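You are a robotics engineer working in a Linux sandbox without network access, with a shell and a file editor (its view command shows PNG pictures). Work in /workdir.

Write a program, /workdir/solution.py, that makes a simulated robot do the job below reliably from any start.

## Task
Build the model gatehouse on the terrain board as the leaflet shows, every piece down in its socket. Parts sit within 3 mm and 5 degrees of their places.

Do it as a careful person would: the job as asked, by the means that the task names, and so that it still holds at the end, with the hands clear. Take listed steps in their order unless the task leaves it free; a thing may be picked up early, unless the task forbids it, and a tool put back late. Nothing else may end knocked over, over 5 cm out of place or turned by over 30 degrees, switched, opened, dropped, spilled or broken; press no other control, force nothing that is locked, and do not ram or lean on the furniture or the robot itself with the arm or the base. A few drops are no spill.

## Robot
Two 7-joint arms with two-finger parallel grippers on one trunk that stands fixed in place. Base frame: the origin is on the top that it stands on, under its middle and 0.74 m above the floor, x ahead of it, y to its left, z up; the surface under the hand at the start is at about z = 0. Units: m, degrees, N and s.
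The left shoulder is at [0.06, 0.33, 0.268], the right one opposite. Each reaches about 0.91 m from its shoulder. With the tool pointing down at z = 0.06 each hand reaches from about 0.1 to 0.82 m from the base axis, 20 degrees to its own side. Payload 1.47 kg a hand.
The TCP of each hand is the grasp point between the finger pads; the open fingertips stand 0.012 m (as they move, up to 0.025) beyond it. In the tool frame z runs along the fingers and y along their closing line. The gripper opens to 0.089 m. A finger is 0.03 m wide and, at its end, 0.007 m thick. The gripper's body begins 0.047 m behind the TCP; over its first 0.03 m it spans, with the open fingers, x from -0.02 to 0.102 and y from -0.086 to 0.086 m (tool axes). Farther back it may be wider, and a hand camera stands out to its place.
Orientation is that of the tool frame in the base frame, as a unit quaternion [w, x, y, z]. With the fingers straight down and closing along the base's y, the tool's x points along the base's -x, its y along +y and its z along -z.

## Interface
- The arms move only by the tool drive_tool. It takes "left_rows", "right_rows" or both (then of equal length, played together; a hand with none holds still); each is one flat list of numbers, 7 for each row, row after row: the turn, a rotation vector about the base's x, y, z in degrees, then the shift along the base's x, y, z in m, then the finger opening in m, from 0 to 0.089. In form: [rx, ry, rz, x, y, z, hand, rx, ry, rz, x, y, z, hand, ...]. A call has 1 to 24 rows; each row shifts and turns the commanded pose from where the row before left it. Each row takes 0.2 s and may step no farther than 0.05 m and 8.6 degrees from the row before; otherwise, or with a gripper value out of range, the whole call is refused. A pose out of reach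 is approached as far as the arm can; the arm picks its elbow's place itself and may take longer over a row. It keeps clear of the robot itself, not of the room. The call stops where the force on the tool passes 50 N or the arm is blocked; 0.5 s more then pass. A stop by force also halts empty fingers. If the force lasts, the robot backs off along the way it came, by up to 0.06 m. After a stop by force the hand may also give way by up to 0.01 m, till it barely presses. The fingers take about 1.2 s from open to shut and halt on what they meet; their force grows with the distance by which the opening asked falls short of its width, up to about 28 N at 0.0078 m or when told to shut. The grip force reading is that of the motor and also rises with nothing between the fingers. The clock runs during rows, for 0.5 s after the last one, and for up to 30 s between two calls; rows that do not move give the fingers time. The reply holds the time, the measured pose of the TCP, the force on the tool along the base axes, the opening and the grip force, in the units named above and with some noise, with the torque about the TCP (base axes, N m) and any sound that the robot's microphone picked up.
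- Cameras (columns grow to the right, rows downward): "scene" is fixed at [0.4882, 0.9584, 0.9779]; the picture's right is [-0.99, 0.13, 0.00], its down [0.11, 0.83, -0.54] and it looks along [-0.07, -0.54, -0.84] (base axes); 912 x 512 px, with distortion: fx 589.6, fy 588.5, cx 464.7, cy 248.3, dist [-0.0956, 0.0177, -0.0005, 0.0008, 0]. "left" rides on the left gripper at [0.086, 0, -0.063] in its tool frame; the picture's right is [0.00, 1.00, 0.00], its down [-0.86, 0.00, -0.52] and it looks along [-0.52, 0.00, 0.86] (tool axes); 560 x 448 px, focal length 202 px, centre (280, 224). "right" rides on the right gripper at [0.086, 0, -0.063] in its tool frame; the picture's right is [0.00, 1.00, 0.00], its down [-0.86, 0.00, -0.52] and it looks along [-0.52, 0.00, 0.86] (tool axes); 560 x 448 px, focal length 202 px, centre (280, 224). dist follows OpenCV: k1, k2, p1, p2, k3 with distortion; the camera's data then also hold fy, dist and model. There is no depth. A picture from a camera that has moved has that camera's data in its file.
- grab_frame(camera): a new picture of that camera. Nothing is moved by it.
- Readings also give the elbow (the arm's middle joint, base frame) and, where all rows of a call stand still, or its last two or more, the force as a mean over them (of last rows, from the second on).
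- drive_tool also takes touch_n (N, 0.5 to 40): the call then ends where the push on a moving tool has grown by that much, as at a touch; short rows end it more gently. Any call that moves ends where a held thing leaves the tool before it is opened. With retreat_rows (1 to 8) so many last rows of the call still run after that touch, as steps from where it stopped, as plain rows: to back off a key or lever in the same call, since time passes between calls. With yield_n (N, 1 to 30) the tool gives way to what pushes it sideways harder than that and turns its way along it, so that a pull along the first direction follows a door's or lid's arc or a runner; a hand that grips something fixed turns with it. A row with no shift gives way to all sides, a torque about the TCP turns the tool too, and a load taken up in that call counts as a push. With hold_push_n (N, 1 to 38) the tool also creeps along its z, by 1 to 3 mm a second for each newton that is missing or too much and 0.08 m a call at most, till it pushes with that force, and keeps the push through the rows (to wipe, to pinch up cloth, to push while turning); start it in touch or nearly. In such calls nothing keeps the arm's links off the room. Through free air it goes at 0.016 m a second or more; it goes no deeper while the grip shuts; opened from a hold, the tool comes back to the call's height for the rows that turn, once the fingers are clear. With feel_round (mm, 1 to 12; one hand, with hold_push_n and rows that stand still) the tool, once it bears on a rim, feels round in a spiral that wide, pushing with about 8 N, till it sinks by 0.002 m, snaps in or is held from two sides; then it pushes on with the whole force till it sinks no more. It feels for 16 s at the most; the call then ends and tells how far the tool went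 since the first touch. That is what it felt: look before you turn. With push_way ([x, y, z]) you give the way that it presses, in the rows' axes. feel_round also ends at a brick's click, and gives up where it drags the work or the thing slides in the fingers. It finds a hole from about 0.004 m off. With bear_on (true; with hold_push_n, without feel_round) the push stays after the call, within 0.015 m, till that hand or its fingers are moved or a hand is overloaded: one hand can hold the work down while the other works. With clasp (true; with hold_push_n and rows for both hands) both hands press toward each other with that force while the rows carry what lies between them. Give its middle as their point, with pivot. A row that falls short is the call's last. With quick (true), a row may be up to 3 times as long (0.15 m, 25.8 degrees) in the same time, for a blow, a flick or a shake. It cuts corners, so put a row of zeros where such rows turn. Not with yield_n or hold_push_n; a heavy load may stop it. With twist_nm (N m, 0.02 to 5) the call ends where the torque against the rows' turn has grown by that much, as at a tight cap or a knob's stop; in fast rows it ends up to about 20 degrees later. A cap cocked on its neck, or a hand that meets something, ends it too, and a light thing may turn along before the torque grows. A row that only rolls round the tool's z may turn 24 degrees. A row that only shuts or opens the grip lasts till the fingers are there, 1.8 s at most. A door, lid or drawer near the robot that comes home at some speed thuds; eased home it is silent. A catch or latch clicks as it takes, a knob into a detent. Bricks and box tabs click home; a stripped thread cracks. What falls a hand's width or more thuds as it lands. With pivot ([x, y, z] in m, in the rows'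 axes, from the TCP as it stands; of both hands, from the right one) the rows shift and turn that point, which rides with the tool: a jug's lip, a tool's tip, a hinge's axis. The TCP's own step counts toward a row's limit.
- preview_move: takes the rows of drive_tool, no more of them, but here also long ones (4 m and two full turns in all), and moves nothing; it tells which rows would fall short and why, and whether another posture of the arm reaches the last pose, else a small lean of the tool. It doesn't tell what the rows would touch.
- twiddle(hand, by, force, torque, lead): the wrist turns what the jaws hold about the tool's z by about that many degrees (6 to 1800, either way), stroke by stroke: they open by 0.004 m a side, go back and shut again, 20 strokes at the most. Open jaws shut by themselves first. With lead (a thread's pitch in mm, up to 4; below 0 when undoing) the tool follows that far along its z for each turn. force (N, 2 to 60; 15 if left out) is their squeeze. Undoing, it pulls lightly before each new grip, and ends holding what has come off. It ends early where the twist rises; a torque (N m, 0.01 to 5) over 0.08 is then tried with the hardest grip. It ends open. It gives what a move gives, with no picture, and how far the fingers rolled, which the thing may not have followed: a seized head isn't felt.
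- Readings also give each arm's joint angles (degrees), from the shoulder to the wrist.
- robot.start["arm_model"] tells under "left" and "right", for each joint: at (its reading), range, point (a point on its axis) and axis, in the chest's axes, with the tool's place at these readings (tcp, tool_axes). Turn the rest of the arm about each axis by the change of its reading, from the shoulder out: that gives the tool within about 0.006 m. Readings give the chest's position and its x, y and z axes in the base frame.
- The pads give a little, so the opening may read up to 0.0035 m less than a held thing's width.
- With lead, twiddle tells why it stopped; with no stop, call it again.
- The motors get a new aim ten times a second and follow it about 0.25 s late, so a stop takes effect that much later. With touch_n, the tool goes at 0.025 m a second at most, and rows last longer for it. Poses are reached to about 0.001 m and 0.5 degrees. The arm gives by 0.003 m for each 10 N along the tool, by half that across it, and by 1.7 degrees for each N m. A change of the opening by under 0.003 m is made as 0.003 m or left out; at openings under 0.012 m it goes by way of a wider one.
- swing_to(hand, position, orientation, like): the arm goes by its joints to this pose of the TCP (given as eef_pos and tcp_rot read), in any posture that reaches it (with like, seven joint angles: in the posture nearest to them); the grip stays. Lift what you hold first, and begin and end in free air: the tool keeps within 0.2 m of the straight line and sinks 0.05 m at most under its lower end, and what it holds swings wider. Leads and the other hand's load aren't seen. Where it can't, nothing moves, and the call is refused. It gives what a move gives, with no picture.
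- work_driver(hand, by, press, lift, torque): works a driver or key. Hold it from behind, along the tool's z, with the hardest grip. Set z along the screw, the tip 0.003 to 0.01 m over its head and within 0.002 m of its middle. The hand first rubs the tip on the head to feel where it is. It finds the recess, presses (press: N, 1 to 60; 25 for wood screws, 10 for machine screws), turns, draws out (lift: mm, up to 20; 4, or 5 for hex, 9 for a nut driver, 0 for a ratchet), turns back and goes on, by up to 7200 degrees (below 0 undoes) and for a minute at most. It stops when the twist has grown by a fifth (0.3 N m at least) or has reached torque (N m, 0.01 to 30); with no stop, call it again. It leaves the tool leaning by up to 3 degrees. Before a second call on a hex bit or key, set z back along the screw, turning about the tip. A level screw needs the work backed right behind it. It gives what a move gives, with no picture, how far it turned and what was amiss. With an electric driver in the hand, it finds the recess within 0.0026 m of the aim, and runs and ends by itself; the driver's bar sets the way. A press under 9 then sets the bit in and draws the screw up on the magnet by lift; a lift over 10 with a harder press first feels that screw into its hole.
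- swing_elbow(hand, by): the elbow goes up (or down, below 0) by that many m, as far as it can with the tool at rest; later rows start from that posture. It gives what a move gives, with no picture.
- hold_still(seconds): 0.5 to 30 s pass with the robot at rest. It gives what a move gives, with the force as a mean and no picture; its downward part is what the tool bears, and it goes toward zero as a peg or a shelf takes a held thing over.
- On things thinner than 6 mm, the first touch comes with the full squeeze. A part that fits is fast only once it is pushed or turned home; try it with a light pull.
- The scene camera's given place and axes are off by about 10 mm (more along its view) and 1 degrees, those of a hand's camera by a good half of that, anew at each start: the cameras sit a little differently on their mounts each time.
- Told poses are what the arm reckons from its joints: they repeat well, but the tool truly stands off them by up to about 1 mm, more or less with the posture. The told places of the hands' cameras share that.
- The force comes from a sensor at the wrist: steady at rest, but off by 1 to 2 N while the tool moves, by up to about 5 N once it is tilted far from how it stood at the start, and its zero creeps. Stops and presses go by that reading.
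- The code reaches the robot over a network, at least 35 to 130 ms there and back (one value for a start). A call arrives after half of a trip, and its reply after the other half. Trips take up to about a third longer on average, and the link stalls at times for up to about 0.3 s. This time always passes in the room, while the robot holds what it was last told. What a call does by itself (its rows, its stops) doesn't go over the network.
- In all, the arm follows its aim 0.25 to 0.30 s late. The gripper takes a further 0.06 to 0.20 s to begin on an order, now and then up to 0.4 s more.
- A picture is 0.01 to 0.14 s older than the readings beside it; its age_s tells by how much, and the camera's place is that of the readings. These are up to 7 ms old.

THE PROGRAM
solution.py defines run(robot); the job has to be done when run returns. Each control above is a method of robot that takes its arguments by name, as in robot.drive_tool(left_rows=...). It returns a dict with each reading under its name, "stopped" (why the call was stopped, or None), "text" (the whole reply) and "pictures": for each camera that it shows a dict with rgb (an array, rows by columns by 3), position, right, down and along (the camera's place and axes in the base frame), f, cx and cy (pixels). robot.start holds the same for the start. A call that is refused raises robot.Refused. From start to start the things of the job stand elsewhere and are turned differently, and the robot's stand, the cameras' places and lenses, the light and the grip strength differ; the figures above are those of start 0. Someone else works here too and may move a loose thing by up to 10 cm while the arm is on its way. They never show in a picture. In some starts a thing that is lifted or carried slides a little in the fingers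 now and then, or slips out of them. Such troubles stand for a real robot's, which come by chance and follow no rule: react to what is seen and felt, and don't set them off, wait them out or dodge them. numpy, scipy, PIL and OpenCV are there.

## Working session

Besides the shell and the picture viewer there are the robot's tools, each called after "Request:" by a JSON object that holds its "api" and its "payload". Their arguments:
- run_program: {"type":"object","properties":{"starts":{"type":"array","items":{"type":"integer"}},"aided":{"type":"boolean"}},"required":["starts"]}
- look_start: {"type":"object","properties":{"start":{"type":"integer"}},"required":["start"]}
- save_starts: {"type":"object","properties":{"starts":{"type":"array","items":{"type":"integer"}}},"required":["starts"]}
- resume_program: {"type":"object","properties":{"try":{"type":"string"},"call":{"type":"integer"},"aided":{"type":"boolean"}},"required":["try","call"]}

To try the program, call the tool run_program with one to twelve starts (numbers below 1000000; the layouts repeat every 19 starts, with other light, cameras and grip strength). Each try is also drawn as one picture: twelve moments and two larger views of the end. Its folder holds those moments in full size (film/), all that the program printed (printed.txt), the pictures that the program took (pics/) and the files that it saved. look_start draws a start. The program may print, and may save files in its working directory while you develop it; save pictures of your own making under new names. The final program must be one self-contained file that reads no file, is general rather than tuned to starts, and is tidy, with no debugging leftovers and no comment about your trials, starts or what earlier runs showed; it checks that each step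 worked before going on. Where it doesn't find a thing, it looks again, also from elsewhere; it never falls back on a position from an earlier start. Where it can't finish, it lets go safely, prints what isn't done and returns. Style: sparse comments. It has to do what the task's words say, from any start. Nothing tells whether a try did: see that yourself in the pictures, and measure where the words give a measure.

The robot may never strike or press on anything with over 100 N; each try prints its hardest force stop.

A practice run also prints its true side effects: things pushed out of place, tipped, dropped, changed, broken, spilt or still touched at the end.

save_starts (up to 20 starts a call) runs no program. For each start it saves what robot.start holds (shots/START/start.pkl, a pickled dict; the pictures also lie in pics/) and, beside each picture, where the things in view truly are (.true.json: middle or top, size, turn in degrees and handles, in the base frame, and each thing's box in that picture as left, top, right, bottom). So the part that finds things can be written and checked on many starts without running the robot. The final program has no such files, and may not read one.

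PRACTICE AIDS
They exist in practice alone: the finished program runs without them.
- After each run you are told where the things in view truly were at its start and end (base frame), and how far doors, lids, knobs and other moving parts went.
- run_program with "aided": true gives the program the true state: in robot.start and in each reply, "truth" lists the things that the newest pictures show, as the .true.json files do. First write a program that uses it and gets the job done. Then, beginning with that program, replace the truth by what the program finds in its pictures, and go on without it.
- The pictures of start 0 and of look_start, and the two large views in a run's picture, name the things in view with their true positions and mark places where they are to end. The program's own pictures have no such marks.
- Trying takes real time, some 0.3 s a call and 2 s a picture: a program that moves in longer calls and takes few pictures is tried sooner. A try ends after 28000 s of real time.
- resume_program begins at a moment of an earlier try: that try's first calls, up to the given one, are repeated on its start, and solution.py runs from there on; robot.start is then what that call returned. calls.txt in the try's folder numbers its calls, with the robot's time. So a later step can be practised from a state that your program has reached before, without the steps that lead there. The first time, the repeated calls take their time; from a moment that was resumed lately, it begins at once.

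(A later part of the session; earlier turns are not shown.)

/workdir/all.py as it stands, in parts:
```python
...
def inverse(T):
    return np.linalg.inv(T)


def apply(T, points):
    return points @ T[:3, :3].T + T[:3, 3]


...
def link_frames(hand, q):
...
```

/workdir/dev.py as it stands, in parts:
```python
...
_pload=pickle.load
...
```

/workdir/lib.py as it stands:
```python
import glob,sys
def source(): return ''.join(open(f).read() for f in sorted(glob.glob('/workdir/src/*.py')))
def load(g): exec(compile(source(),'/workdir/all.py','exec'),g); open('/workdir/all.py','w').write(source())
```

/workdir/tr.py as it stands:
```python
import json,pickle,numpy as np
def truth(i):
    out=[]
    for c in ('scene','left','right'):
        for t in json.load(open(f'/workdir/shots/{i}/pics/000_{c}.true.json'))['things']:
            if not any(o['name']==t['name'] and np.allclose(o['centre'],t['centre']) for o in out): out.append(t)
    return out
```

```bash
cd /workdir && grep -n -e INJECT -e "^STEP" -e "^!" -e FOUND -e study runs/030_start35/notes.txt | cut -c1-190 | head -70; grep -n -m5 -B8 "swing stopped stopped.*force" runs/030_start35/notes.txt | cut -c1-220 | head -60
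```

```text
35:STEP 0 chest t=226 right cost 1.5 at [0.12, 0.08, 0.01] grasp [0.0, 0.0, 38.7] z [0.0, 0.0, -1.0] final True
46:  INJECT chest [0.376, 0.12, 0.086]
48:! place Dropped the chest slipped out of the fingers
54:  study chest [0.376, 0.123, 0.036] -> 0.70 [0.375, 0.12, 0.026] cpu 83
55:  FOUND chest [0.375, 0.12, 0.026] up [0.01, -0.02, 1.0]
62:STEP 1 curtain wall t=342 right cost 0.9 at [0.36, -0.02, 0.03] grasp [0.0, 0.0, 42.6] z [0.0, 0.0, -1.0] final True
69:  INJECT curtain wall [0.363, -0.023, 0.119]
71:! take Dropped the curtain wall slipped out of the fingers
77:  study curtain wall [0.384, 0.022, 0.008] -> 0.85 [0.383, 0.022, 0.008] cpu 105
78:  FOUND curtain wall [0.383, 0.022, 0.008] up [-1.0, 0.0, 0.0]
85:STEP 1 curtain wall t=411 left cost 1.6 at [0.52, 0.28, 0.03] grasp [-4.0, 0.0, 51.1] z [0.0, 0.0, -1.0] final True
108:STEP 2 curtain wall t=458 right cost 6.3 at [0.38, 0.02, 0.01] grasp [-17.0, 0.0, 34.1] z [0.97, -0.0, -0.26] final False
116:  INJECT curtain wall [0.381, 0.03, 0.182]
118:! set_down Dropped the curtain wall slipped out of the fingers
123:  study curtain wall [0.388, 0.032, 0.008] -> 0.87 [0.388, 0.031, 0.008] cpu 134
124:  FOUND curtain wall [0.388, 0.031, 0.008] up [-1.0, 0.0, 0.0]
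132:STEP 2 curtain wall t=537 right cost 5.3 at [0.39, 0.03, 0.01] grasp [-16.4, 0.0, 33.9] z [0.71, 0.0, -0.71] final True
160:STEP 3 gate arch t=584 left cost 1.3 at [0.46, 0.34, 0.03] grasp [0.0, 0.0, 70.7] z [0.0, 0.0, -1.0] final True
167:  INJECT gate arch [0.458, 0.337, 0.137]
169:! take Dropped the gate arch slipped out of the fingers
174:  study gate arch [0.487, 0.253, 0.011] -> 0.83 [0.487, 0.253, 0.011] cpu 159
175:  FOUND gate arch [0.487, 0.253, 0.011] up [0.0, -1.0, 0.0]
184:STEP 3 gate arch t=656 left cost 6.7 at [0.49, 0.25, 0.01] grasp [-0.0, -19.7, 73.7] z [0.0, 0.97, -0.26] final True
207:STEP 4 portcullis t=698 left cost 4.0 at [0.37, 0.4, 0.04] grasp [0.0, -12.0, 89.8] z [0.0, 0.0, -1.0] final True
218:  INJECT portcullis [0.313, 0.182, 0.182]
220:! place Dropped the portcullis slipped out of the fingers
225:  study portcullis [0.343, 0.169, 0.124] -> 0.44 [0.329, 0.159, 0.095] cpu 186
247:  study portcullis [0.7, -0.218, 0.002] -> 0.00 None cpu 234
279:  study portcullis [0.714, 0.016, 0.002] -> 0.00 None cpu 299
285:  study portcullis [0.865, -0.038, 0.002] -> 0.00 None cpu 299
286:! seek Trouble a portcullis was not found
302:  study portcullis [0.398, 0.412, 0.045] -> 0.00 None cpu 332
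321:  study portcullis [0.695, -0.219, 0.002] -> 0.00 None cpu 378
353:  study portcullis [0.889, -0.026, 0.002] -> 0.00 None cpu 414
359:  study portcullis [0.734, 0.106, 0.002] -> 0.00 None cpu 414
360:! seek Trouble a portcullis was not found
376:  study portcullis [0.392, 0.377, 0.052] -> 0.00 None cpu 441
425:  study portcullis [0.726, 0.024, 0.002] -> 0.00 None cpu 560
426:! seek Trouble a portcullis was not found
442:  study portcullis [0.394, 0.382, 0.048] -> 0.00 None cpu 586
463:  study portcullis [0.864, -0.062, 0.002] -> 0.00 None cpu 622
492:  study portcullis [0.864, -0.062, 0.002] -> 0.00 None cpu 679
498:  study portcullis [0.679, -0.234, 0.002] -> 0.00 None cpu 680
499:! seek Trouble a portcullis was not found
523:  study portcullis [0.559, 0.103, 0.002] -> 0.00 None cpu 712
529:  study portcullis [0.017, 0.151, 0.002] -> 0.00 None cpu 713
572:  study portcullis [0.476, -0.108, 0.002] -> 0.00 None cpu 804
578:  study portcullis [0.816, -0.098, 0.002] -> 0.38 [0.837, -0.079, 0.002] cpu 816
579:! seek Trouble a portcullis was not found
618:  study portcullis [0.676, -0.238, 0.002] -> 0.00 None cpu 865
644:  study portcullis [0.899, -0.013, 0.002] -> 0.35 [0.885, -0.031, 0.002] cpu 946
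645:! seek Trouble a portcullis was not found
659:  study portcullis [0.394, 0.43, 0.048] -> 0.26 [0.414, 0.461, 0.032] cpu 966
666:  study portcullis [0.36, 0.066, 0.002] -> 0.00 None cpu 981
688:  study portcullis [0.865, -0.043, 0.002] -> 0.00 None cpu 1021
694:  study portcullis [0.691, -0.225, 0.002] -> 0.00 None cpu 1021
720:  study portcullis [0.691, -0.225, 0.002] -> 0.00 None cpu 1073
726:  study portcullis [0.844, -0.061, 0.002] -> 0.00 None cpu 1073
727:! seek Trouble a portcullis was not found
743:  study portcullis [0.393, 0.391, 0.04] -> 0.00 None cpu 1099
764:  study portcullis [0.862, -0.049, 0.002] -> 0.00 None cpu 1119
770:  study portcullis [0.667, -0.245, 0.002] -> 0.00 None cpu 1119
798:  study portcullis [0.861, -0.047, 0.002] -> 0.00 None cpu 1157
804:  study portcullis [0.735, 0.108, 0.002] -> 0.00 None cpu 1158
805:! seek Trouble a portcullis was not found
824:  study portcullis [0.335, 0.164, 0.066] -> 0.33 [0.347, 0.178, 0.062] cpu 1185
829:  study portcullis [0.395, 0.403, 0.057] -> 0.00 None cpu 1213
846:  study portcullis [0.655, -0.26, 0.002] -> 0.00 None cpu 1230
852:  study portcullis [0.633, -0.281, 0.002] -> 0.00 None cpu 1230
885:  study portcullis [0.477, -0.106, 0.002] -> 0.00 None cpu 1291
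1005-  picture 548 right
1006-  no look at [-0.28, 0.0, 0.0]
1007-  picture 549 right
1008-  no look at [-0.36, -0.11, 0.0]
1009-  !call swing_to the robot refused a move (it found no way there; nothing moved) right from [89.0, -39.0, 6.0, 109.0, -8.0, 90.0, -21.0] to [114.0, -66.0, 3.0, 114.0, -2.0, 93.0, 48.0] other [90.0, -29.0, 0.0, 109.0
1010-  picture 550 right
1011-  no look at [0.71, 0.05, 0.0]
1012-  !call swing_to the robot refused a move (it found no way there; nothing moved) right from [132.0, -36.0, 3.0, 86.0, 165.0, -94.0, -119.0] to [61.0, -30.0, 13.0, 120.0, 73.0, -14.0, -13.0] other [90.0, -29.0, 0.0, 
1013:  swing stopped stopped (right hand): the force on the tool passed its limit at 62 N (the readings are from after the stop); the commanded pose is now the measured one
1014-  no look at [0.24, -0.54, 0.0]
1015:  swing stopped stopped (right hand): the force on the tool passed its limit at 63 N (the readings are from after the stop); the commanded pose is now the measured one
1016:  swing stopped stopped (right hand): the force on the tool passed its limit at 74 N (the readings are from after the stop); the commanded pose is now the measured one
1017:  swing stopped stopped (right hand): the force on the tool passed its limit at 88 N (the readings are from after the stop); the commanded pose is now the measured one
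1018:  swing stopped stopped (right hand): the force on the tool passed its limit at 65 N (the readings are from after the stop); the commanded pose is now the measured one
```

View /workdir/runs/030_start35/film.png

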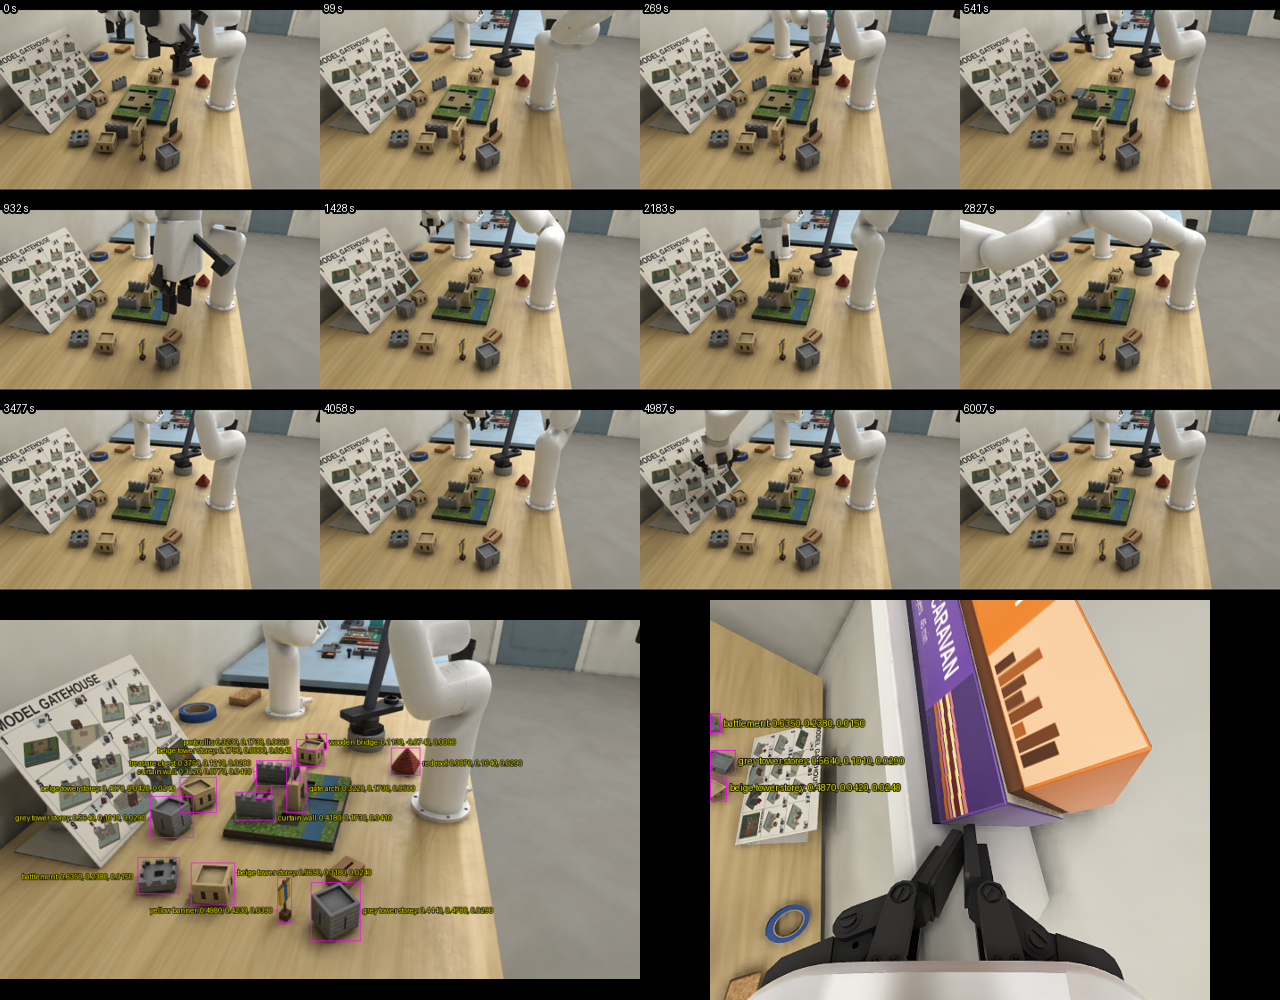

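```bash
cd /workdir && grep -n -e INJECT -e "^STEP" -e "^!" -e FOUND -e study -e "seated.*False" -e "done" runs/030_start37/notes.txt | cut -c1-170 | sed -n 1,150p
```

```text
35:STEP 0 chest t=196 right cost 4.4 at [0.14, -0.41, 0.01] grasp [-4.6, 0.0, 43.3] z [0.5, 0.0, -0.87] final True
58:STEP 1 curtain wall t=264 right cost 1.2 at [0.28, -0.46, 0.03] grasp [-0.0, -2.5, 45.8] z [0.0, 0.26, -0.97] final True
81:STEP 2 curtain wall t=306 left cost 1.3 at [0.37, 0.37, 0.03] grasp [0.0, 0.0, 42.6] z [0.0, 0.0, -1.0] final True
89:  INJECT curtain wall [0.452, 0.167, 0.176]
91:! place Dropped the curtain wall slipped out of the fingers
100:  study curtain wall [0.414, 0.222, 0.008] -> 0.84 [0.414, 0.222, 0.008] cpu 73
101:  FOUND curtain wall [0.414, 0.222, 0.008] up [1.0, 0.0, 0.0]
108:  done inspect
109:STEP 2 no move
119:  done slide
127:  study curtain wall [0.464, 0.222, 0.008] -> 0.86 [0.464, 0.222, 0.008] cpu 88
128:  FOUND curtain wall [0.464, 0.222, 0.008] up [1.0, 0.0, 0.0]
133:  study gate arch [0.335, 0.156, 0.011] -> 0.78 [0.335, 0.156, 0.011] cpu 103
134:  FOUND gate arch [0.335, 0.156, 0.011] up [0.0, 1.0, 0.0]
141:  done inspect
142:STEP 2 curtain wall t=466 left cost 5.7 at [0.46, 0.22, 0.01] grasp [17.0, 0.0, 34.1] z [-0.97, 0.0, -0.26] final False
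159:  done set_down
160:STEP 2 curtain wall t=532 left cost 0.9 at [0.53, 0.27, 0.03] grasp [0.0, 0.0, 42.6] z [0.0, 0.0, -1.0] final True
183:STEP 3 gate arch t=574 left cost 3.9 at [0.33, 0.16, 0.01] grasp [0.0, 15.5, 45.0] z [-0.0, -0.71, -0.71] final True
206:STEP 4 portcullis t=626 left cost 4.0 at [0.39, 0.28, 0.04] grasp [0.0, -12.0, 89.8] z [0.0, 0.0, -1.0] final True
229:STEP 5 grey storey t=670 left cost 2.0 at [0.48, -0.14, 0.03] grasp [28.0, -0.0, 48.2] z [0.0, 0.0, -1.0] final True
235:! take Trouble the grey storey is not where it was
241:  study grey storey [0.511, -0.227, 0.028] -> 0.88 [0.511, -0.227, 0.028] cpu 158
242:  FOUND grey storey [0.511, -0.227, 0.028] up [0.0, 0.0, 1.0]
252:  done inspect
253:STEP 5 grey storey t=728 left cost 2.1 at [0.51, -0.23, 0.03] grasp [-0.0, -32.0, 40.2] z [0.0, 0.0, -1.0] final True
276:STEP 6 grey storey t=769 left cost 2.3 at [0.15, 0.14, 0.03] grasp [-0.0, -33.9, 43.5] z [0.0, 0.26, -0.97] final True
299:STEP 7 beige storey t=808 left cost 0.8 at [0.47, 0.15, 0.02] grasp [0.0, 0.0, 36.2] z [0.0, 0.0, -1.0] final True
307:  INJECT beige storey [0.343, 0.036, 0.151]
309:! place Dropped the beige storey slipped out of the fingers
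314:  study beige storey [0.386, 0.142, 0.026] -> 0.76 [0.386, 0.143, 0.026] cpu 197
315:  FOUND beige storey [0.386, 0.143, 0.026] up [1.0, 0.0, 0.0]
320:  seated 0 False views 2 merit 0.55
330:  done inspect
331:STEP 7 beige storey t=891 left cost 0.9 at [0.38, -0.25, 0.02] grasp [0.0, 0.0, 36.2] z [0.0, 0.0, -1.0] final True
354:STEP 8 beige storey t=930 right cost 1.1 at [0.36, -0.35, 0.02] grasp [0.0, 0.0, 36.2] z [0.0, 0.0, -1.0] final True
377:STEP 9 battlement t=973 right cost 1.0 at [0.5, -0.04, 0.01] grasp [0.0, 0.0, 27.3] z [0.0, 0.0, -1.0] final True
400:STEP 10 beige storey t=1014 right cost 2.6 at [0.39, 0.14, 0.03] grasp [7.7, -0.0, 40.9] z [-0.87, 0.0, -0.5] final True
408:  INJECT beige storey [0.358, -0.042, 0.231]
410:! place Dropped the beige storey slipped out of the fingers
415:  study beige storey [0.258, -0.039, 0.046] -> 0.43 [0.248, -0.063, 0.052] cpu 241
419:  study beige storey [0.35, 0.092, 0.024] -> 0.37 [0.366, 0.1, 0.026] cpu 251
424:  study beige storey [0.24, -0.066, 0.046] -> 0.44 [0.251, -0.065, 0.048] cpu 281
428:  study beige storey [0.383, 0.101, 0.026] -> 0.27 [0.379, 0.102, 0.024] cpu 292
432:  study beige storey [0.257, -0.07, 0.046] -> 0.43 [0.251, -0.064, 0.048] cpu 319
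436:  study beige storey [0.613, 0.109, 0.024] -> 0.37 [0.634, 0.114, 0.026] cpu 329
451:  study beige storey [0.228, -0.042, 0.046] -> 0.41 [0.243, -0.04, 0.048] cpu 359
478:  study beige storey [0.635, -0.69, 0.026] -> 0.50 [0.617, -0.682, 0.026] cpu 394
482:  study beige storey [0.6, -0.686, 0.024] -> 0.37 [0.622, -0.715, 0.024] cpu 404
483:  FOUND beige storey [0.617, -0.682, 0.026] up [1.0, 0.0, 0.0]
488:  seated 0 False views 2 merit 0.35
491:  seated 3 False views 2 merit 0.23
492:  seated 4 False views 2 merit 0.26
497:  seated 0 False views 3 merit 0.33
498:  seated 3 False views 3 merit 0.23
499:  seated 4 False views 3 merit 0.26
503:  seated 0 False views 4 merit 0.41
504:  seated 3 False views 4 merit 0.26
505:  seated 4 False views 3 merit 0.26
509:  seated 0 False views 5 merit 0.41
510:  seated 3 False views 5 merit 0.26
511:  seated 4 False views 4 merit 0.26
512:  seated 6 False views 2 merit 0.29
515:  seated 0 False views 6 merit 0.37
516:  seated 3 False views 6 merit 0.27
517:  seated 4 False views 5 merit 0.27
518:  seated 6 False views 2 merit 0.29
521:  seated 0 False views 7 merit 0.37
522:  seated 3 False views 7 merit 0.27
523:  seated 4 False views 6 merit 0.29
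524:  seated 6 False views 2 merit 0.28
525:  seated 4 False views 6 merit 0.29
526:  seated 3 False views 7 merit 0.28
527:  seated 0 False views 7 merit 0.37
528:  done inspect
533:  study portcullis [0.268, -0.052, 0.024] -> 0.38 [0.259, -0.052, 0.024] cpu 441
539:  study portcullis [0.244, -0.052, 0.024] -> 0.45 [0.293, -0.074, 0.024] cpu 480
544:  study portcullis [0.31, -0.059, 0.07] -> 0.49 [0.307, -0.06, 0.073] cpu 517
548:  study portcullis [0.281, -0.052, 0.024] -> 0.44 [0.287, -0.052, 0.024] cpu 531
566:  study portcullis [0.852, -0.058, 0.002] -> 0.00 None cpu 554
572:  study portcullis [0.841, 0.02, 0.002] -> 0.34 [0.842, 0.021, 0.002] cpu 562
603:  study portcullis [0.848, -0.046, 0.002] -> 0.35 [0.848, -0.035, 0.002] cpu 598
609:  study portcullis [0.847, -0.114, 0.002] -> 0.33 [0.847, -0.114, 0.002] cpu 607
610:  FOUND portcullis [0.307, -0.06, 0.073] up [0.97, -0.25, 0.05]
616:  study gate arch [0.262, -0.052, 0.033] -> 0.87 [0.262, -0.052, 0.033] cpu 619
617:  FOUND gate arch [0.262, -0.052, 0.033] up [0.0, -1.0, 0.0]
624:  study chest [0.381, -0.049, 0.036] -> 0.50 [0.383, -0.043, 0.036] cpu 640
630:  study chest [0.355, -0.027, 0.039] -> 0.49 [0.386, -0.043, 0.036] cpu 654
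635:  study chest [0.383, -0.042, 0.036] -> 0.51 [0.385, -0.046, 0.039] cpu 674
641:  study chest [0.353, -0.03, 0.039] -> 0.51 [0.386, -0.043, 0.036] cpu 688
646:  study chest [0.379, -0.046, 0.036] -> 0.52 [0.385, -0.046, 0.039] cpu 708
697:  study chest [0.618, -0.626, 0.011] -> 0.54 [0.651, -0.619, 0.014] cpu 759
704:  study chest [0.653, -0.619, 0.014] -> 0.52 [0.658, -0.62, 0.014] cpu 773
705:  FOUND chest [0.651, -0.619, 0.014] up [0.0, 0.0, -1.0]
706:STEP 0 no move
714:  done slide
723:  study portcullis [0.284, -0.06, 0.071] -> 0.51 [0.302, -0.053, 0.068] cpu 858
728:  study portcullis [0.406, 0.263, 0.04] -> 0.00 None cpu 880
773:  study portcullis [0.63, 0.014, 0.002] -> 0.00 None cpu 893
779:  study portcullis [0.847, -0.002, 0.002] -> 0.00 None cpu 893
780:  FOUND portcullis [0.302, -0.053, 0.068] up [-0.63, 0.12, 0.76]
798:  done inspect
799:STEP 0 no move
802:! slide Trouble the portcullis is not where it was
807:  study portcullis [0.308, -0.063, 0.056] -> 0.50 [0.315, -0.068, 0.046] cpu 963
813:  study portcullis [0.404, 0.274, 0.035] -> 0.11 [0.415, 0.282, 0.025] cpu 985
832:  study portcullis [0.839, 0.086, 0.002] -> 0.00 None cpu 990
838:  study portcullis [0.84, 0.119, 0.002] -> 0.00 None cpu 991
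871:  study portcullis [0.847, 0.085, 0.002] -> 0.30 [0.847, 0.057, 0.002] cpu 1011
877:  study portcullis [0.619, 0.041, 0.002] -> 0.31 [0.68, 0.004, 0.002] cpu 1020
878:  FOUND portcullis [0.315, -0.068, 0.046] up [-1.0, -0.01, -0.01]
896:  done inspect
897:STEP 0 no move
900:! slide Trouble the portcullis is not where it was
908:  study portcullis [0.314, -0.066, 0.063] -> 0.26 [0.317, -0.064, 0.061] cpu 1112
912:  study portcullis [0.386, 0.27, 0.04] -> 0.00 None cpu 1126
916:  study portcullis [0.372, -0.079, 0.024] -> 0.32 [0.371, -0.08, 0.024] cpu 1142
957:  study portcullis [0.849, -0.257, 0.002] -> 0.00 None cpu 1158
963:  study portcullis [0.848, -0.007, 0.002] -> 0.33 [0.848, -0.008, 0.002] cpu 1171
964:! seek Trouble a portcullis was not found
982:  done inspect
983:STEP 0 chest t=4169 right cost 8.5 at [0.26, -0.05, 0.03] grasp [-0.0, -14.1, 49.6] z [0.0, 0.87, -0.5] final False
1000:  done set_down
1001:STEP 0 chest t=4219 right cost 101.7 at [0.65, -0.62, 0.01] grasp [0.0, -4.0, -3.3] z [-0.0, -0.0, 1.0] final False
1010:! take Trouble the hand met something
1020:  study chest [0.655, -0.621, 0.017] -> 0.57 [0.658, -0.622, 0.017] cpu 1246
1025:  study chest [0.707, -0.488, 0.017] -> 0.31 [0.706, -0.489, 0.014] cpu 1259
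1032:  study chest [0.643, -0.62, 0.017] -> 0.55 [0.647, -0.618, 0.017] cpu 1278
1037:  study chest [0.746, -0.525, 0.014] -> 0.33 [0.741, -0.527, 0.014] cpu 1292
1044:  study chest [0.645, -0.618, 0.017] -> 0.51 [0.657, -0.625, 0.014] cpu 1313
1053:  study chest [0.638, -0.706, 0.017] -> 0.62 [0.639, -0.706, 0.017] cpu 1326
1054:  FOUND chest [0.639, -0.706, 0.017] up [-1.0, 0.0, -0.0]
1070:  done inspect
1071:STEP 0 no move
1081:  done slide
1088:  study chest [0.696, -0.686, 0.021] -> 0.55 [0.684, -0.705, 0.014] cpu 1353
1092:  study chest [0.702, -0.651, 0.014] -> 0.54 [0.695, -0.701, 0.014] cpu 1366
1096:  study chest [0.686, -0.706, 0.014] -> 0.60 [0.687, -0.706, 0.017] cpu 1388
1097:  FOUND chest [0.687, -0.706, 0.017] up [1.0, 0.0, 0.0]
1104:  study beige storey [0.673, -0.669, 0.026] -> 0.43 [0.675, -0.661, 0.024] cpu 1404
1111:  study beige storey [0.693, -0.591, 0.026] -> 0.37 [0.702, -0.583, 0.024] cpu 1414
1115:  study beige storey [0.731, -0.506, 0.026] -> 0.43 [0.729, -0.51, 0.026] cpu 1439
1122:  study beige storey [0.735, -0.639, 0.026] -> 0.33 [0.735, -0.65, 0.024] cpu 1449
1129:  study beige storey [0.675, -0.656, 0.024] -> 0.42 [0.686, -0.663, 0.024] cpu 1473
1133:  study beige storey [0.731, -0.496, 0.024] -> 0.43 [0.733, -0.497, 0.024] cpu 1483
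1141:  study beige storey [0.319, -0.11, 0.14] -> 0.57 [0.33, -0.047, 0.046] cpu 1511
1148:  study beige storey [0.725, -0.643, 0.024] -> 0.33 [0.732, -0.672, 0.026] cpu 1521
1169:  study beige storey [0.333, -0.043, 0.046] -> 0.77 [0.337, -0.042, 0.057] cpu 1549
1170:  FOUND beige storey [0.337, -0.042, 0.057] up [0.0, -0.62, -0.79]
1188:  done inspect
```

View /workdir/runs/030_start37/film.png

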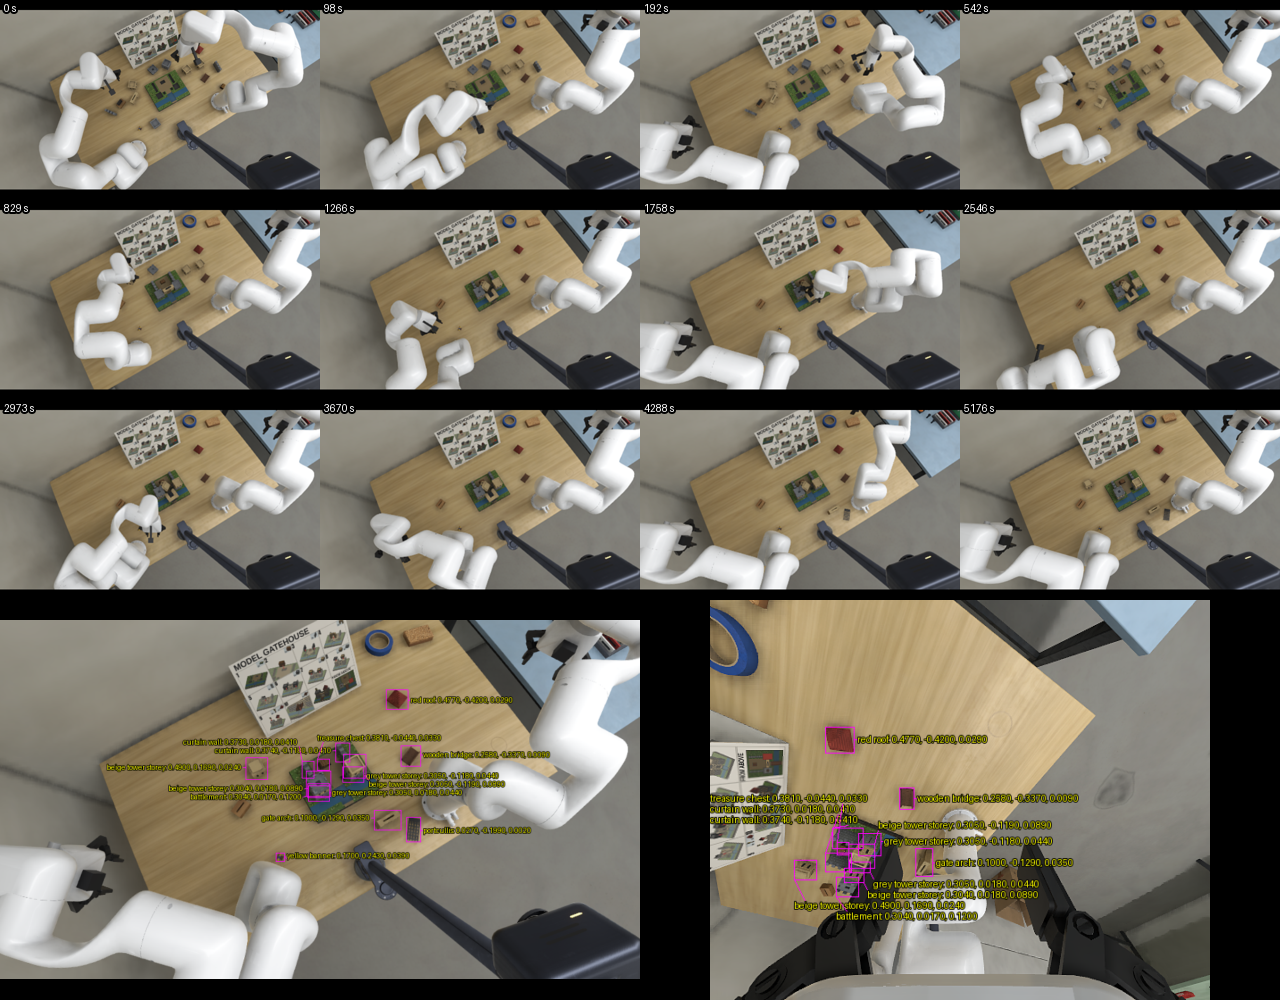

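```bash
cd /workdir && grep -n -e INJECT -e "^STEP" -e "^!" -e FOUND -e study -e "done" runs/030_start22/notes.txt | cut -c1-170 | sed -n 1,95p
```

```text
37:STEP 0 chest t=218 right cost 2.8 at [0.0, -0.13, 0.01] grasp [-1.5, 0.0, 41.8] z [-0.26, 0.0, -0.97] final True
45:  INJECT chest [0.06, -0.112, 0.162]
47:! place Dropped the chest slipped out of the fingers
52:  study chest [-0.064, -0.14, 0.011] -> 0.77 [-0.064, -0.139, 0.011] cpu 100
53:  FOUND chest [-0.064, -0.139, 0.011] up [0.0, 1.0, 0.0]
56:  done inspect
57:STEP 0 chest t=305 right cost 9.8 at [-0.06, -0.14, 0.01] grasp [0.0, 19.9, 11.9] z [-0.0, -0.97, -0.26] final False
67:! set_down Trouble there is no clear way
68:! set_down Trouble there is no clear way
69:! put_aside Trouble there is no clear way
70:! set_down Trouble there is no clear way
71:! put_aside Trouble there is no clear way
72:! set_down Trouble there is no clear way
73:! put_aside Trouble there is no clear way
84:  done set_down
85:  done put_aside
88:  done inspect
89:STEP 0 chest t=408 right cost 11.6 at [-0.01, -0.15, 0.01] grasp [0.0, 19.9, 11.1] z [-0.0, -0.97, 0.26] final False
109:  done set_down
110:STEP 0 chest t=475 right cost 6.9 at [-0.01, -0.15, 0.01] grasp [0.0, 16.4, 39.0] z [-0.0, -0.5, -0.87] final True
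133:STEP 1 curtain wall t=534 left cost 1.2 at [0.63, 0.5, 0.03] grasp [0.0, 0.0, 42.6] z [0.0, 0.0, -1.0] final True
140:  INJECT curtain wall [0.63, 0.497, 0.126]
142:! take Dropped the curtain wall slipped out of the fingers
148:  study curtain wall [0.654, 0.523, 0.027] -> 0.90 [0.655, 0.523, 0.027] cpu 206
149:  FOUND curtain wall [0.655, 0.523, 0.027] up [0.0, 0.0, 1.0]
155:  done inspect
156:STEP 1 curtain wall t=611 left cost 0.9 at [0.08, -0.09, 0.03] grasp [0.0, 0.0, 42.6] z [0.0, 0.0, -1.0] final True
179:STEP 2 curtain wall t=648 left cost 1.0 at [0.65, 0.52, 0.03] grasp [0.0, 0.0, 42.6] z [0.0, 0.0, -1.0] final True
202:STEP 3 gate arch t=684 left cost 1.0 at [0.51, 0.3, 0.03] grasp [0.0, 0.0, 70.7] z [0.0, 0.0, -1.0] final True
210:  INJECT gate arch [0.485, 0.267, 0.187]
212:! place Dropped the gate arch slipped out of the fingers
217:  study gate arch [0.37, 0.433, 0.011] -> 0.82 [0.37, 0.445, 0.011] cpu 232
218:  FOUND gate arch [0.37, 0.445, 0.011] up [0.0, 1.0, 0.0]
226:  done inspect
227:STEP 3 gate arch t=750 left cost 4.1 at [0.37, 0.44, 0.01] grasp [0.0, 14.1, 57.6] z [-0.0, -0.87, -0.5] final True
250:STEP 4 portcullis t=793 left cost 4.0 at [0.49, 0.4, 0.04] grasp [0.0, -12.0, 89.8] z [0.0, 0.0, -1.0] final True
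273:STEP 5 grey storey t=840 left cost 1.9 at [0.27, -0.05, 0.03] grasp [0.0, 28.0, 48.2] z [0.0, 0.0, -1.0] final True
281:  INJECT grey storey [0.346, 0.112, 0.185]
283:! place Dropped the grey storey slipped out of the fingers
316:  study grey storey [0.747, 0.113, 0.028] -> 0.00 None cpu 358
322:  study grey storey [0.722, 0.139, 0.026] -> 0.30 [0.762, 0.115, 0.034] cpu 366
347:  study grey storey [0.875, -0.018, 0.034] -> 0.32 [0.88, -0.032, 0.028] cpu 433
348:! seek Trouble a grey storey was not found
380:  done inspect
385:  study portcullis [0.299, 0.195, 0.024] -> 0.43 [0.306, 0.185, 0.024] cpu 463
389:  study portcullis [0.354, 0.206, 0.024] -> 0.36 [0.356, 0.207, 0.024] cpu 477
393:  study portcullis [0.309, 0.186, 0.024] -> 0.41 [0.306, 0.185, 0.024] cpu 511
397:  study portcullis [0.346, 0.164, 0.024] -> 0.37 [0.355, 0.206, 0.024] cpu 526
401:  study portcullis [0.312, 0.186, 0.024] -> 0.41 [0.309, 0.186, 0.024] cpu 570
405:  study portcullis [0.345, 0.164, 0.024] -> 0.38 [0.355, 0.206, 0.024] cpu 584
448:  study portcullis [0.085, -0.679, 0.002] -> 0.36 [0.077, -0.671, 0.002] cpu 690
449:! seek Trouble a portcullis was not found
454:  study gate arch [0.293, 0.202, 0.033] -> 0.77 [0.293, 0.202, 0.033] cpu 719
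455:  FOUND gate arch [0.293, 0.202, 0.033] up [0.0, -1.0, 0.0]
463:  done inspect
464:STEP 3 gate arch t=2044 left cost 6.8 at [0.29, 0.2, 0.03] grasp [-0.0, -14.1, 57.6] z [0.0, 0.87, -0.5] final True
646:! place Trouble the gate arch does not go into its socket
657:  done set_down
658:  done put_aside
682:  done inspect
687:  study chest [0.38, 0.116, 0.036] -> 0.50 [0.38, 0.116, 0.036] cpu 767
691:  study chest [0.382, 0.117, 0.039] -> 0.48 [0.381, 0.115, 0.039] cpu 785
695:  study chest [0.588, 0.197, 0.014] -> 0.00 None cpu 797
702:  study chest [0.217, -0.156, 0.014] -> 0.00 None cpu 817
748:  study chest [0.163, -0.476, 0.011] -> 0.50 [0.164, -0.476, 0.014] cpu 878
752:  study chest [0.102, -0.517, 0.017] -> 0.43 [0.121, -0.513, 0.014] cpu 891
753:  FOUND chest [0.38, 0.116, 0.036] up [0.0, 0.0, 1.0]
754:STEP 0 chest t=2833 right cost 1.3 at [0.38, 0.12, 0.04] grasp [0.0, 0.0, 38.7] z [0.0, 0.0, -1.0] final True
758:! take Trouble the hand met something
766:  done inspect
767:STEP 0 chest t=2867 left cost 1.6 at [0.38, 0.12, 0.04] grasp [0.0, 0.0, 38.7] z [0.0, 0.0, -1.0] final True
771:! take Trouble the hand met something
779:  done inspect
780:STEP 0 chest t=2892 left cost 1.4 at [0.37, 0.12, 0.04] grasp [0.0, 0.0, 38.3] z [0.0, 0.0, -1.0] final True
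787:! take Trouble the hand met something
793:  study chest [0.38, 0.116, 0.036] -> 0.46 [0.38, 0.116, 0.036] cpu 916
797:  study chest [0.381, 0.114, 0.039] -> 0.53 [0.38, 0.116, 0.036] cpu 934
804:  study chest [0.226, -0.155, 0.014] -> 0.00 None cpu 952
849:  study chest [0.091, -0.526, 0.014] -> 0.47 [0.11, -0.524, 0.017] cpu 990
853:  study chest [0.166, -0.476, 0.017] -> 0.47 [0.165, -0.477, 0.017] cpu 1003
854:  FOUND chest [0.38, 0.116, 0.036] up [0.0, 0.0, 1.0]
861:  done inspect
862:STEP 0 chest t=3395 right cost 1.4 at [0.38, 0.12, 0.04] grasp [0.0, 0.0, 38.3] z [0.0, 0.0, -1.0] final True
865:! take Trouble the chest is not where it was
870:  study chest [0.38, 0.115, 0.036] -> 0.59 [0.379, 0.117, 0.031] cpu 1028
871:  FOUND chest [0.379, 0.117, 0.031] up [0.01, -0.16, 0.99]
878:  done inspect
879:STEP 0 chest t=3454 right cost 3.3 at [0.38, 0.12, 0.03] grasp [-0.0, -8.4, 39.0] z [0.0, 0.5, -0.87] final True
883:! take Trouble the hand met something
891:  done inspect
892:STEP 0 chest t=3472 right cost 3.7 at [0.38, 0.12, 0.03] grasp [0.0, 4.4, 39.0] z [-0.0, -0.5, -0.87] final True
964:  done inspect
965:STEP 3 gate arch t=3562 left cost 1.7 at [-0.11, 0.13, 0.03] grasp [0.0, 0.0, 70.7] z [0.0, 0.0, -1.0] final True
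1147:! place Trouble the gate arch does not go into its socket
1158:  done set_down
```

View /workdir/runs/030_start22/film.png

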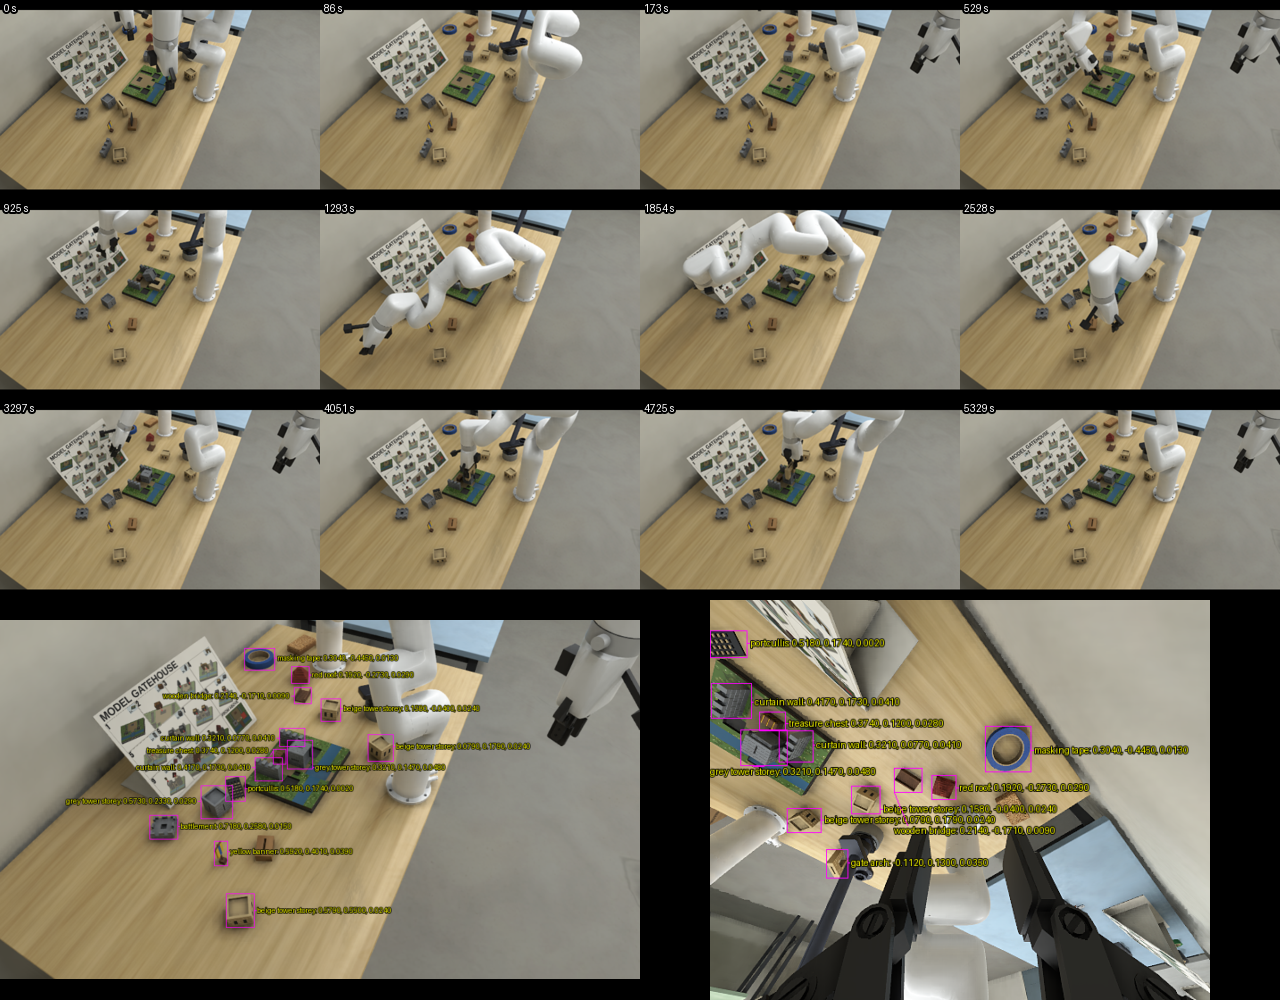

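```bash
cd /workdir && export OMP_NUM_THREADS=1 && cat > slips.py <<'E'
import glob,re,sys
tot=0
for f in sorted(glob.glob('runs/*/notes.txt')):
    if f[5:8]<(sys.argv[1] if len(sys.argv)>1 else '012'): continue
    L=open(f).read().split('\n');step=None
    for i,l in enumerate(L):
        if l.startswith('STEP'): step=l;k=i;tot+=1
        if '!call' in l and 'slipped' in l and 'INJECT' not in L[i-1] and step:
            found=next((x for x in L[i:] if 'FOUND' in x or x.startswith('STEP')),'')
            moves=sum(('drive' in x) for x in L[k:i]); pics=sum('held' in x and 'ev' in x for x in L[k:i])
            print(f[5:-10],re.sub(r'cost.* at','at',step)[5:].split('grasp')[0],l.split()[1],'drives',moves,'heldpics',pics,found.strip())
print(tot)
E
python3 slips.py; cat runs/030_start25/printed.txt | head -5;  grep -c INJECT runs/030_*/notes.txt
```

```text
012_start6 1 curtain wall t=237 right at [0.5, 0.15, 0.03]  drive_tool drives 2 heldpics 0 FOUND curtain wall [0.502, 0.142, 0.027] up [0.0, 0.0, 1.0]
012_start6 1 curtain wall t=275 right at [0.5, 0.14, 0.03]  swing_to drives 3 heldpics 0 FOUND curtain wall [0.372, 0.118, 0.049] up [0.0, 0.0, 1.0]
012_start6 1 curtain wall t=393 left at [0.53, 0.28, 0.04]  swing_to drives 3 heldpics 0 FOUND curtain wall [0.791, 0.532, 0.008] up [-1.0, 0.0, 0.0]
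012_start6 2 curtain wall t=595 left at [0.79, 0.53, 0.01]  drive_tool drives 3 heldpics 1 FOUND curtain wall [0.531, 0.311, 0.008] up [-1.0, 0.0, 0.0]
014_start1 6 grey storey t=502 left at [0.15, -0.1, 0.03]  swing_to drives 3 heldpics 0 FOUND grey storey [0.436, -0.148, 0.016] up [-0.8, -0.01, 0.6]
014_start4 5 grey storey t=393 left at [0.51, 0.58, 0.03]  drive_tool drives 2 heldpics 0 FOUND grey storey [0.475, 0.602, 0.026] up [0.0, 1.0, 0.0]
014_start4 7 beige storey t=521 left at [0.37, 0.54, 0.02]  drive_tool drives 2 heldpics 0 FOUND beige storey [0.375, 0.537, 0.024] up [0.0, 0.0, 1.0]
014_start4 13 bridge t=1065 left at [0.43, -0.23, 0.01]  swing_to drives 3 heldpics 0 FOUND bridge [0.581, -0.087, 0.008] up [0.0, 0.0, 1.0]
014_start6 13 bridge t=1380 right at [0.47, -0.18, 0.01]  hold_still drives 8 heldpics 5 FOUND bridge [0.249, 0.05, 0.03] up [0.0, 0.0, 1.0]
015_start12 2 curtain wall t=374 left at [0.19, 0.23, 0.03]  drive_tool drives 3 heldpics 1 FOUND curtain wall [0.373, -0.118, 0.041] up [0.01, 0.0, 1.0]
017_start1 8 beige storey t=691 left at [0.27, -0.2, 0.02]  drive_tool drives 2 heldpics 0 FOUND beige storey [0.266, -0.204, 0.022] up [0.0, -0.01, 1.0]
017_start7 8 beige storey t=721 right at [0.58, -0.51, 0.02]  drive_tool drives 2 heldpics 0 FOUND beige storey [0.573, -0.484, 0.022] up [0.01, -0.0, 1.0]
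017_start7 10 beige storey t=878 right at [0.61, -0.66, 0.02]  swing_to drives 3 heldpics 0 FOUND beige storey [0.538, -0.416, 0.024] up [0.01, 1.0, -0.01]
019_start13 13 bridge t=833 right at [0.25, -0.25, 0.01]  swing_to drives 3 heldpics 0 FOUND bridge [0.256, -0.237, 0.008] up [0.0, 0.0, 1.0]
019_start4 5 grey storey t=474 right at [0.53, 0.04, 0.03]  drive_tool drives 2 heldpics 0 FOUND grey storey [0.593, -0.008, 0.026] up [0.0, 1.0, 0.0]
019_start4 12 roof t=857 left at [0.58, -0.07, 0.03]  drive_tool drives 2 heldpics 0 FOUND roof [0.577, -0.074, 0.029] up [0.0, 0.0, 1.0]
019_start6 0 chest t=244 right at [0.36, -0.21, 0.01]  swing_to drives 3 heldpics 0 FOUND chest [0.304, -0.118, 0.017] up [-1.0, 0.0, 0.0]
019_start6 4 portcullis t=621 left at [0.01, 0.13, 0.0]  swing_to drives 3 heldpics 0 FOUND portcullis [0.359, -0.005, 0.082] up [0.31, -0.1, 0.94]
028_start6 4 portcullis t=574 left at [0.01, 0.17, 0.0]  swing_to drives 5 heldpics 1 FOUND portcullis [0.474, 0.016, 0.002] up [0.0, 1.0, 0.0]
029_start6 4 portcullis t=482 left at [0.23, 0.22, 0.0]  swing_to drives 5 heldpics 0 FOUND portcullis [0.322, -0.119, 0.002] up [0.0, 1.0, 0.0]
030_start27 2 curtain wall t=576 right at [0.48, 0.19, 0.01]  drive_tool drives 2 heldpics 0 FOUND curtain wall [0.442, 0.217, 0.008] up [1.0, 0.0, 0.0]
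030_start27 6 grey storey t=969 left at [0.34, 0.25, 0.03]  drive_tool drives 6 heldpics 3 FOUND grey storey [0.305, -0.018, 0.043] up [-0.01, 0.01, 1.0]
603
Trouble: the curtain wall slipped out of the fingers.
Trouble: the curtain wall slipped out of the fingers.
Trouble: the grey storey slipped out of the fingers.
All pieces are in their sockets.
rim hits 1 feels 3 slides 0 placed 14 views 166 calls 532 time 1269.4 real 1466 cpu 253 MB 434
runs/030_start19/notes.txt:1
runs/030_start22/notes.txt:4
runs/030_start25/notes.txt:3
runs/030_start27/notes.txt:7
runs/030_start35/notes.txt:5
runs/030_start37/notes.txt:3
```

```bash
cd /workdir && export OMP_NUM_THREADS=1 && cat > t45.py <<'E'
from dev import *
L=_pload(open('runs/030_start35/log.pkl','rb')) if False else None
import pickle as P
from dev import _pload
L=_pload(open('runs/030_start35/log.pkl','rb'))
B=L['board'];print('top',(inverse(B)@L['top'])[:2,3].round(2),L['half'],np.degrees(np.arctan2(*(inverse(B)@L['top'])[[1,0],0])))
q=np.radians([[132,-36,3,86,165,-94,-119],[61,-30,13,120,73,-14,-13]])
for s in np.linspace(0,1,9):
    T=link_frames('right',q[0]+s*(q[1]-q[0]))[-1];print(s,T[:3,3].round(2),apply(inverse(B),T[:3,3]).round(2),T[:3,2].round(2))
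E
python3 t45.py; tail -5 runs/030_start35/calls.txt; ls runs/030_start35 runs/030_start35/film; ls shots | wc -l; python3 - <<'E'
import cv2,numpy as np,glob
ims=[]
for i in range(19):
    f=glob.glob(f'/workdir/shots/{i}/pics/*scene.png')[0];im=cv2.resize(cv2.imread(f),(456,256));cv2.putText(im,str(i),(5,25),0,1,(0,0,255),2);ims.append(im)
ims.append(ims[0]*0)
cv2.imwrite('/workdir/v/a.png',np.vstack([np.hstack(ims[k:k+4]) for k in range(0,20,4)]))
E
```

```text
top [-0.01  0.06] [0.755 0.45 ] -179.9026742986345
0.0 [-0.02 -0.18  0.58] [ 0.49 -0.    0.58] [-0.19  0.6  -0.78]
0.125 [ 0.02 -0.11  0.59] [ 0.41 -0.02  0.59] [ 0.02  0.76 -0.65]
0.25 [ 0.07 -0.06  0.61] [ 0.34 -0.02  0.61] [ 0.25  0.84 -0.49]
0.375 [ 0.12 -0.02  0.63] [ 0.28 -0.01  0.63] [ 0.43  0.85 -0.3 ]
0.5 [0.17 0.   0.66] [0.23 0.   0.66] [ 0.54  0.83 -0.12]
0.625 [0.21 0.03 0.69] [0.19 0.01 0.69] [0.59 0.81 0.04]
0.75 [0.23 0.05 0.7 ] [0.15 0.02 0.7 ] [0.58 0.8  0.13]
0.875 [0.26 0.07 0.7 ] [0.12 0.02 0.7 ] [0.54 0.83 0.15]
1.0 [0.28 0.09 0.67] [0.09 0.02 0.67] [0.51 0.86 0.09]
2915 6002.2 s swing_to
2916 6003.4 s swing_to
2917 6004.5 s swing_to
2918 6005.6 s swing_to
2919 6006.6 s swing_to
runs/030_start35:
calls.txt
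film
film.png
log.pkl
notes.txt
pics
printed.txt
solution.py

runs/030_start35/film:
00_0s.png
01_99s.png
02_269s.png
03_541s.png
04_932s.png
05_1428s.png
06_2183s.png
07_2827s.png
08_3477s.png
09_4058s.png
10_4987s.png
11_6007s.png
19
```

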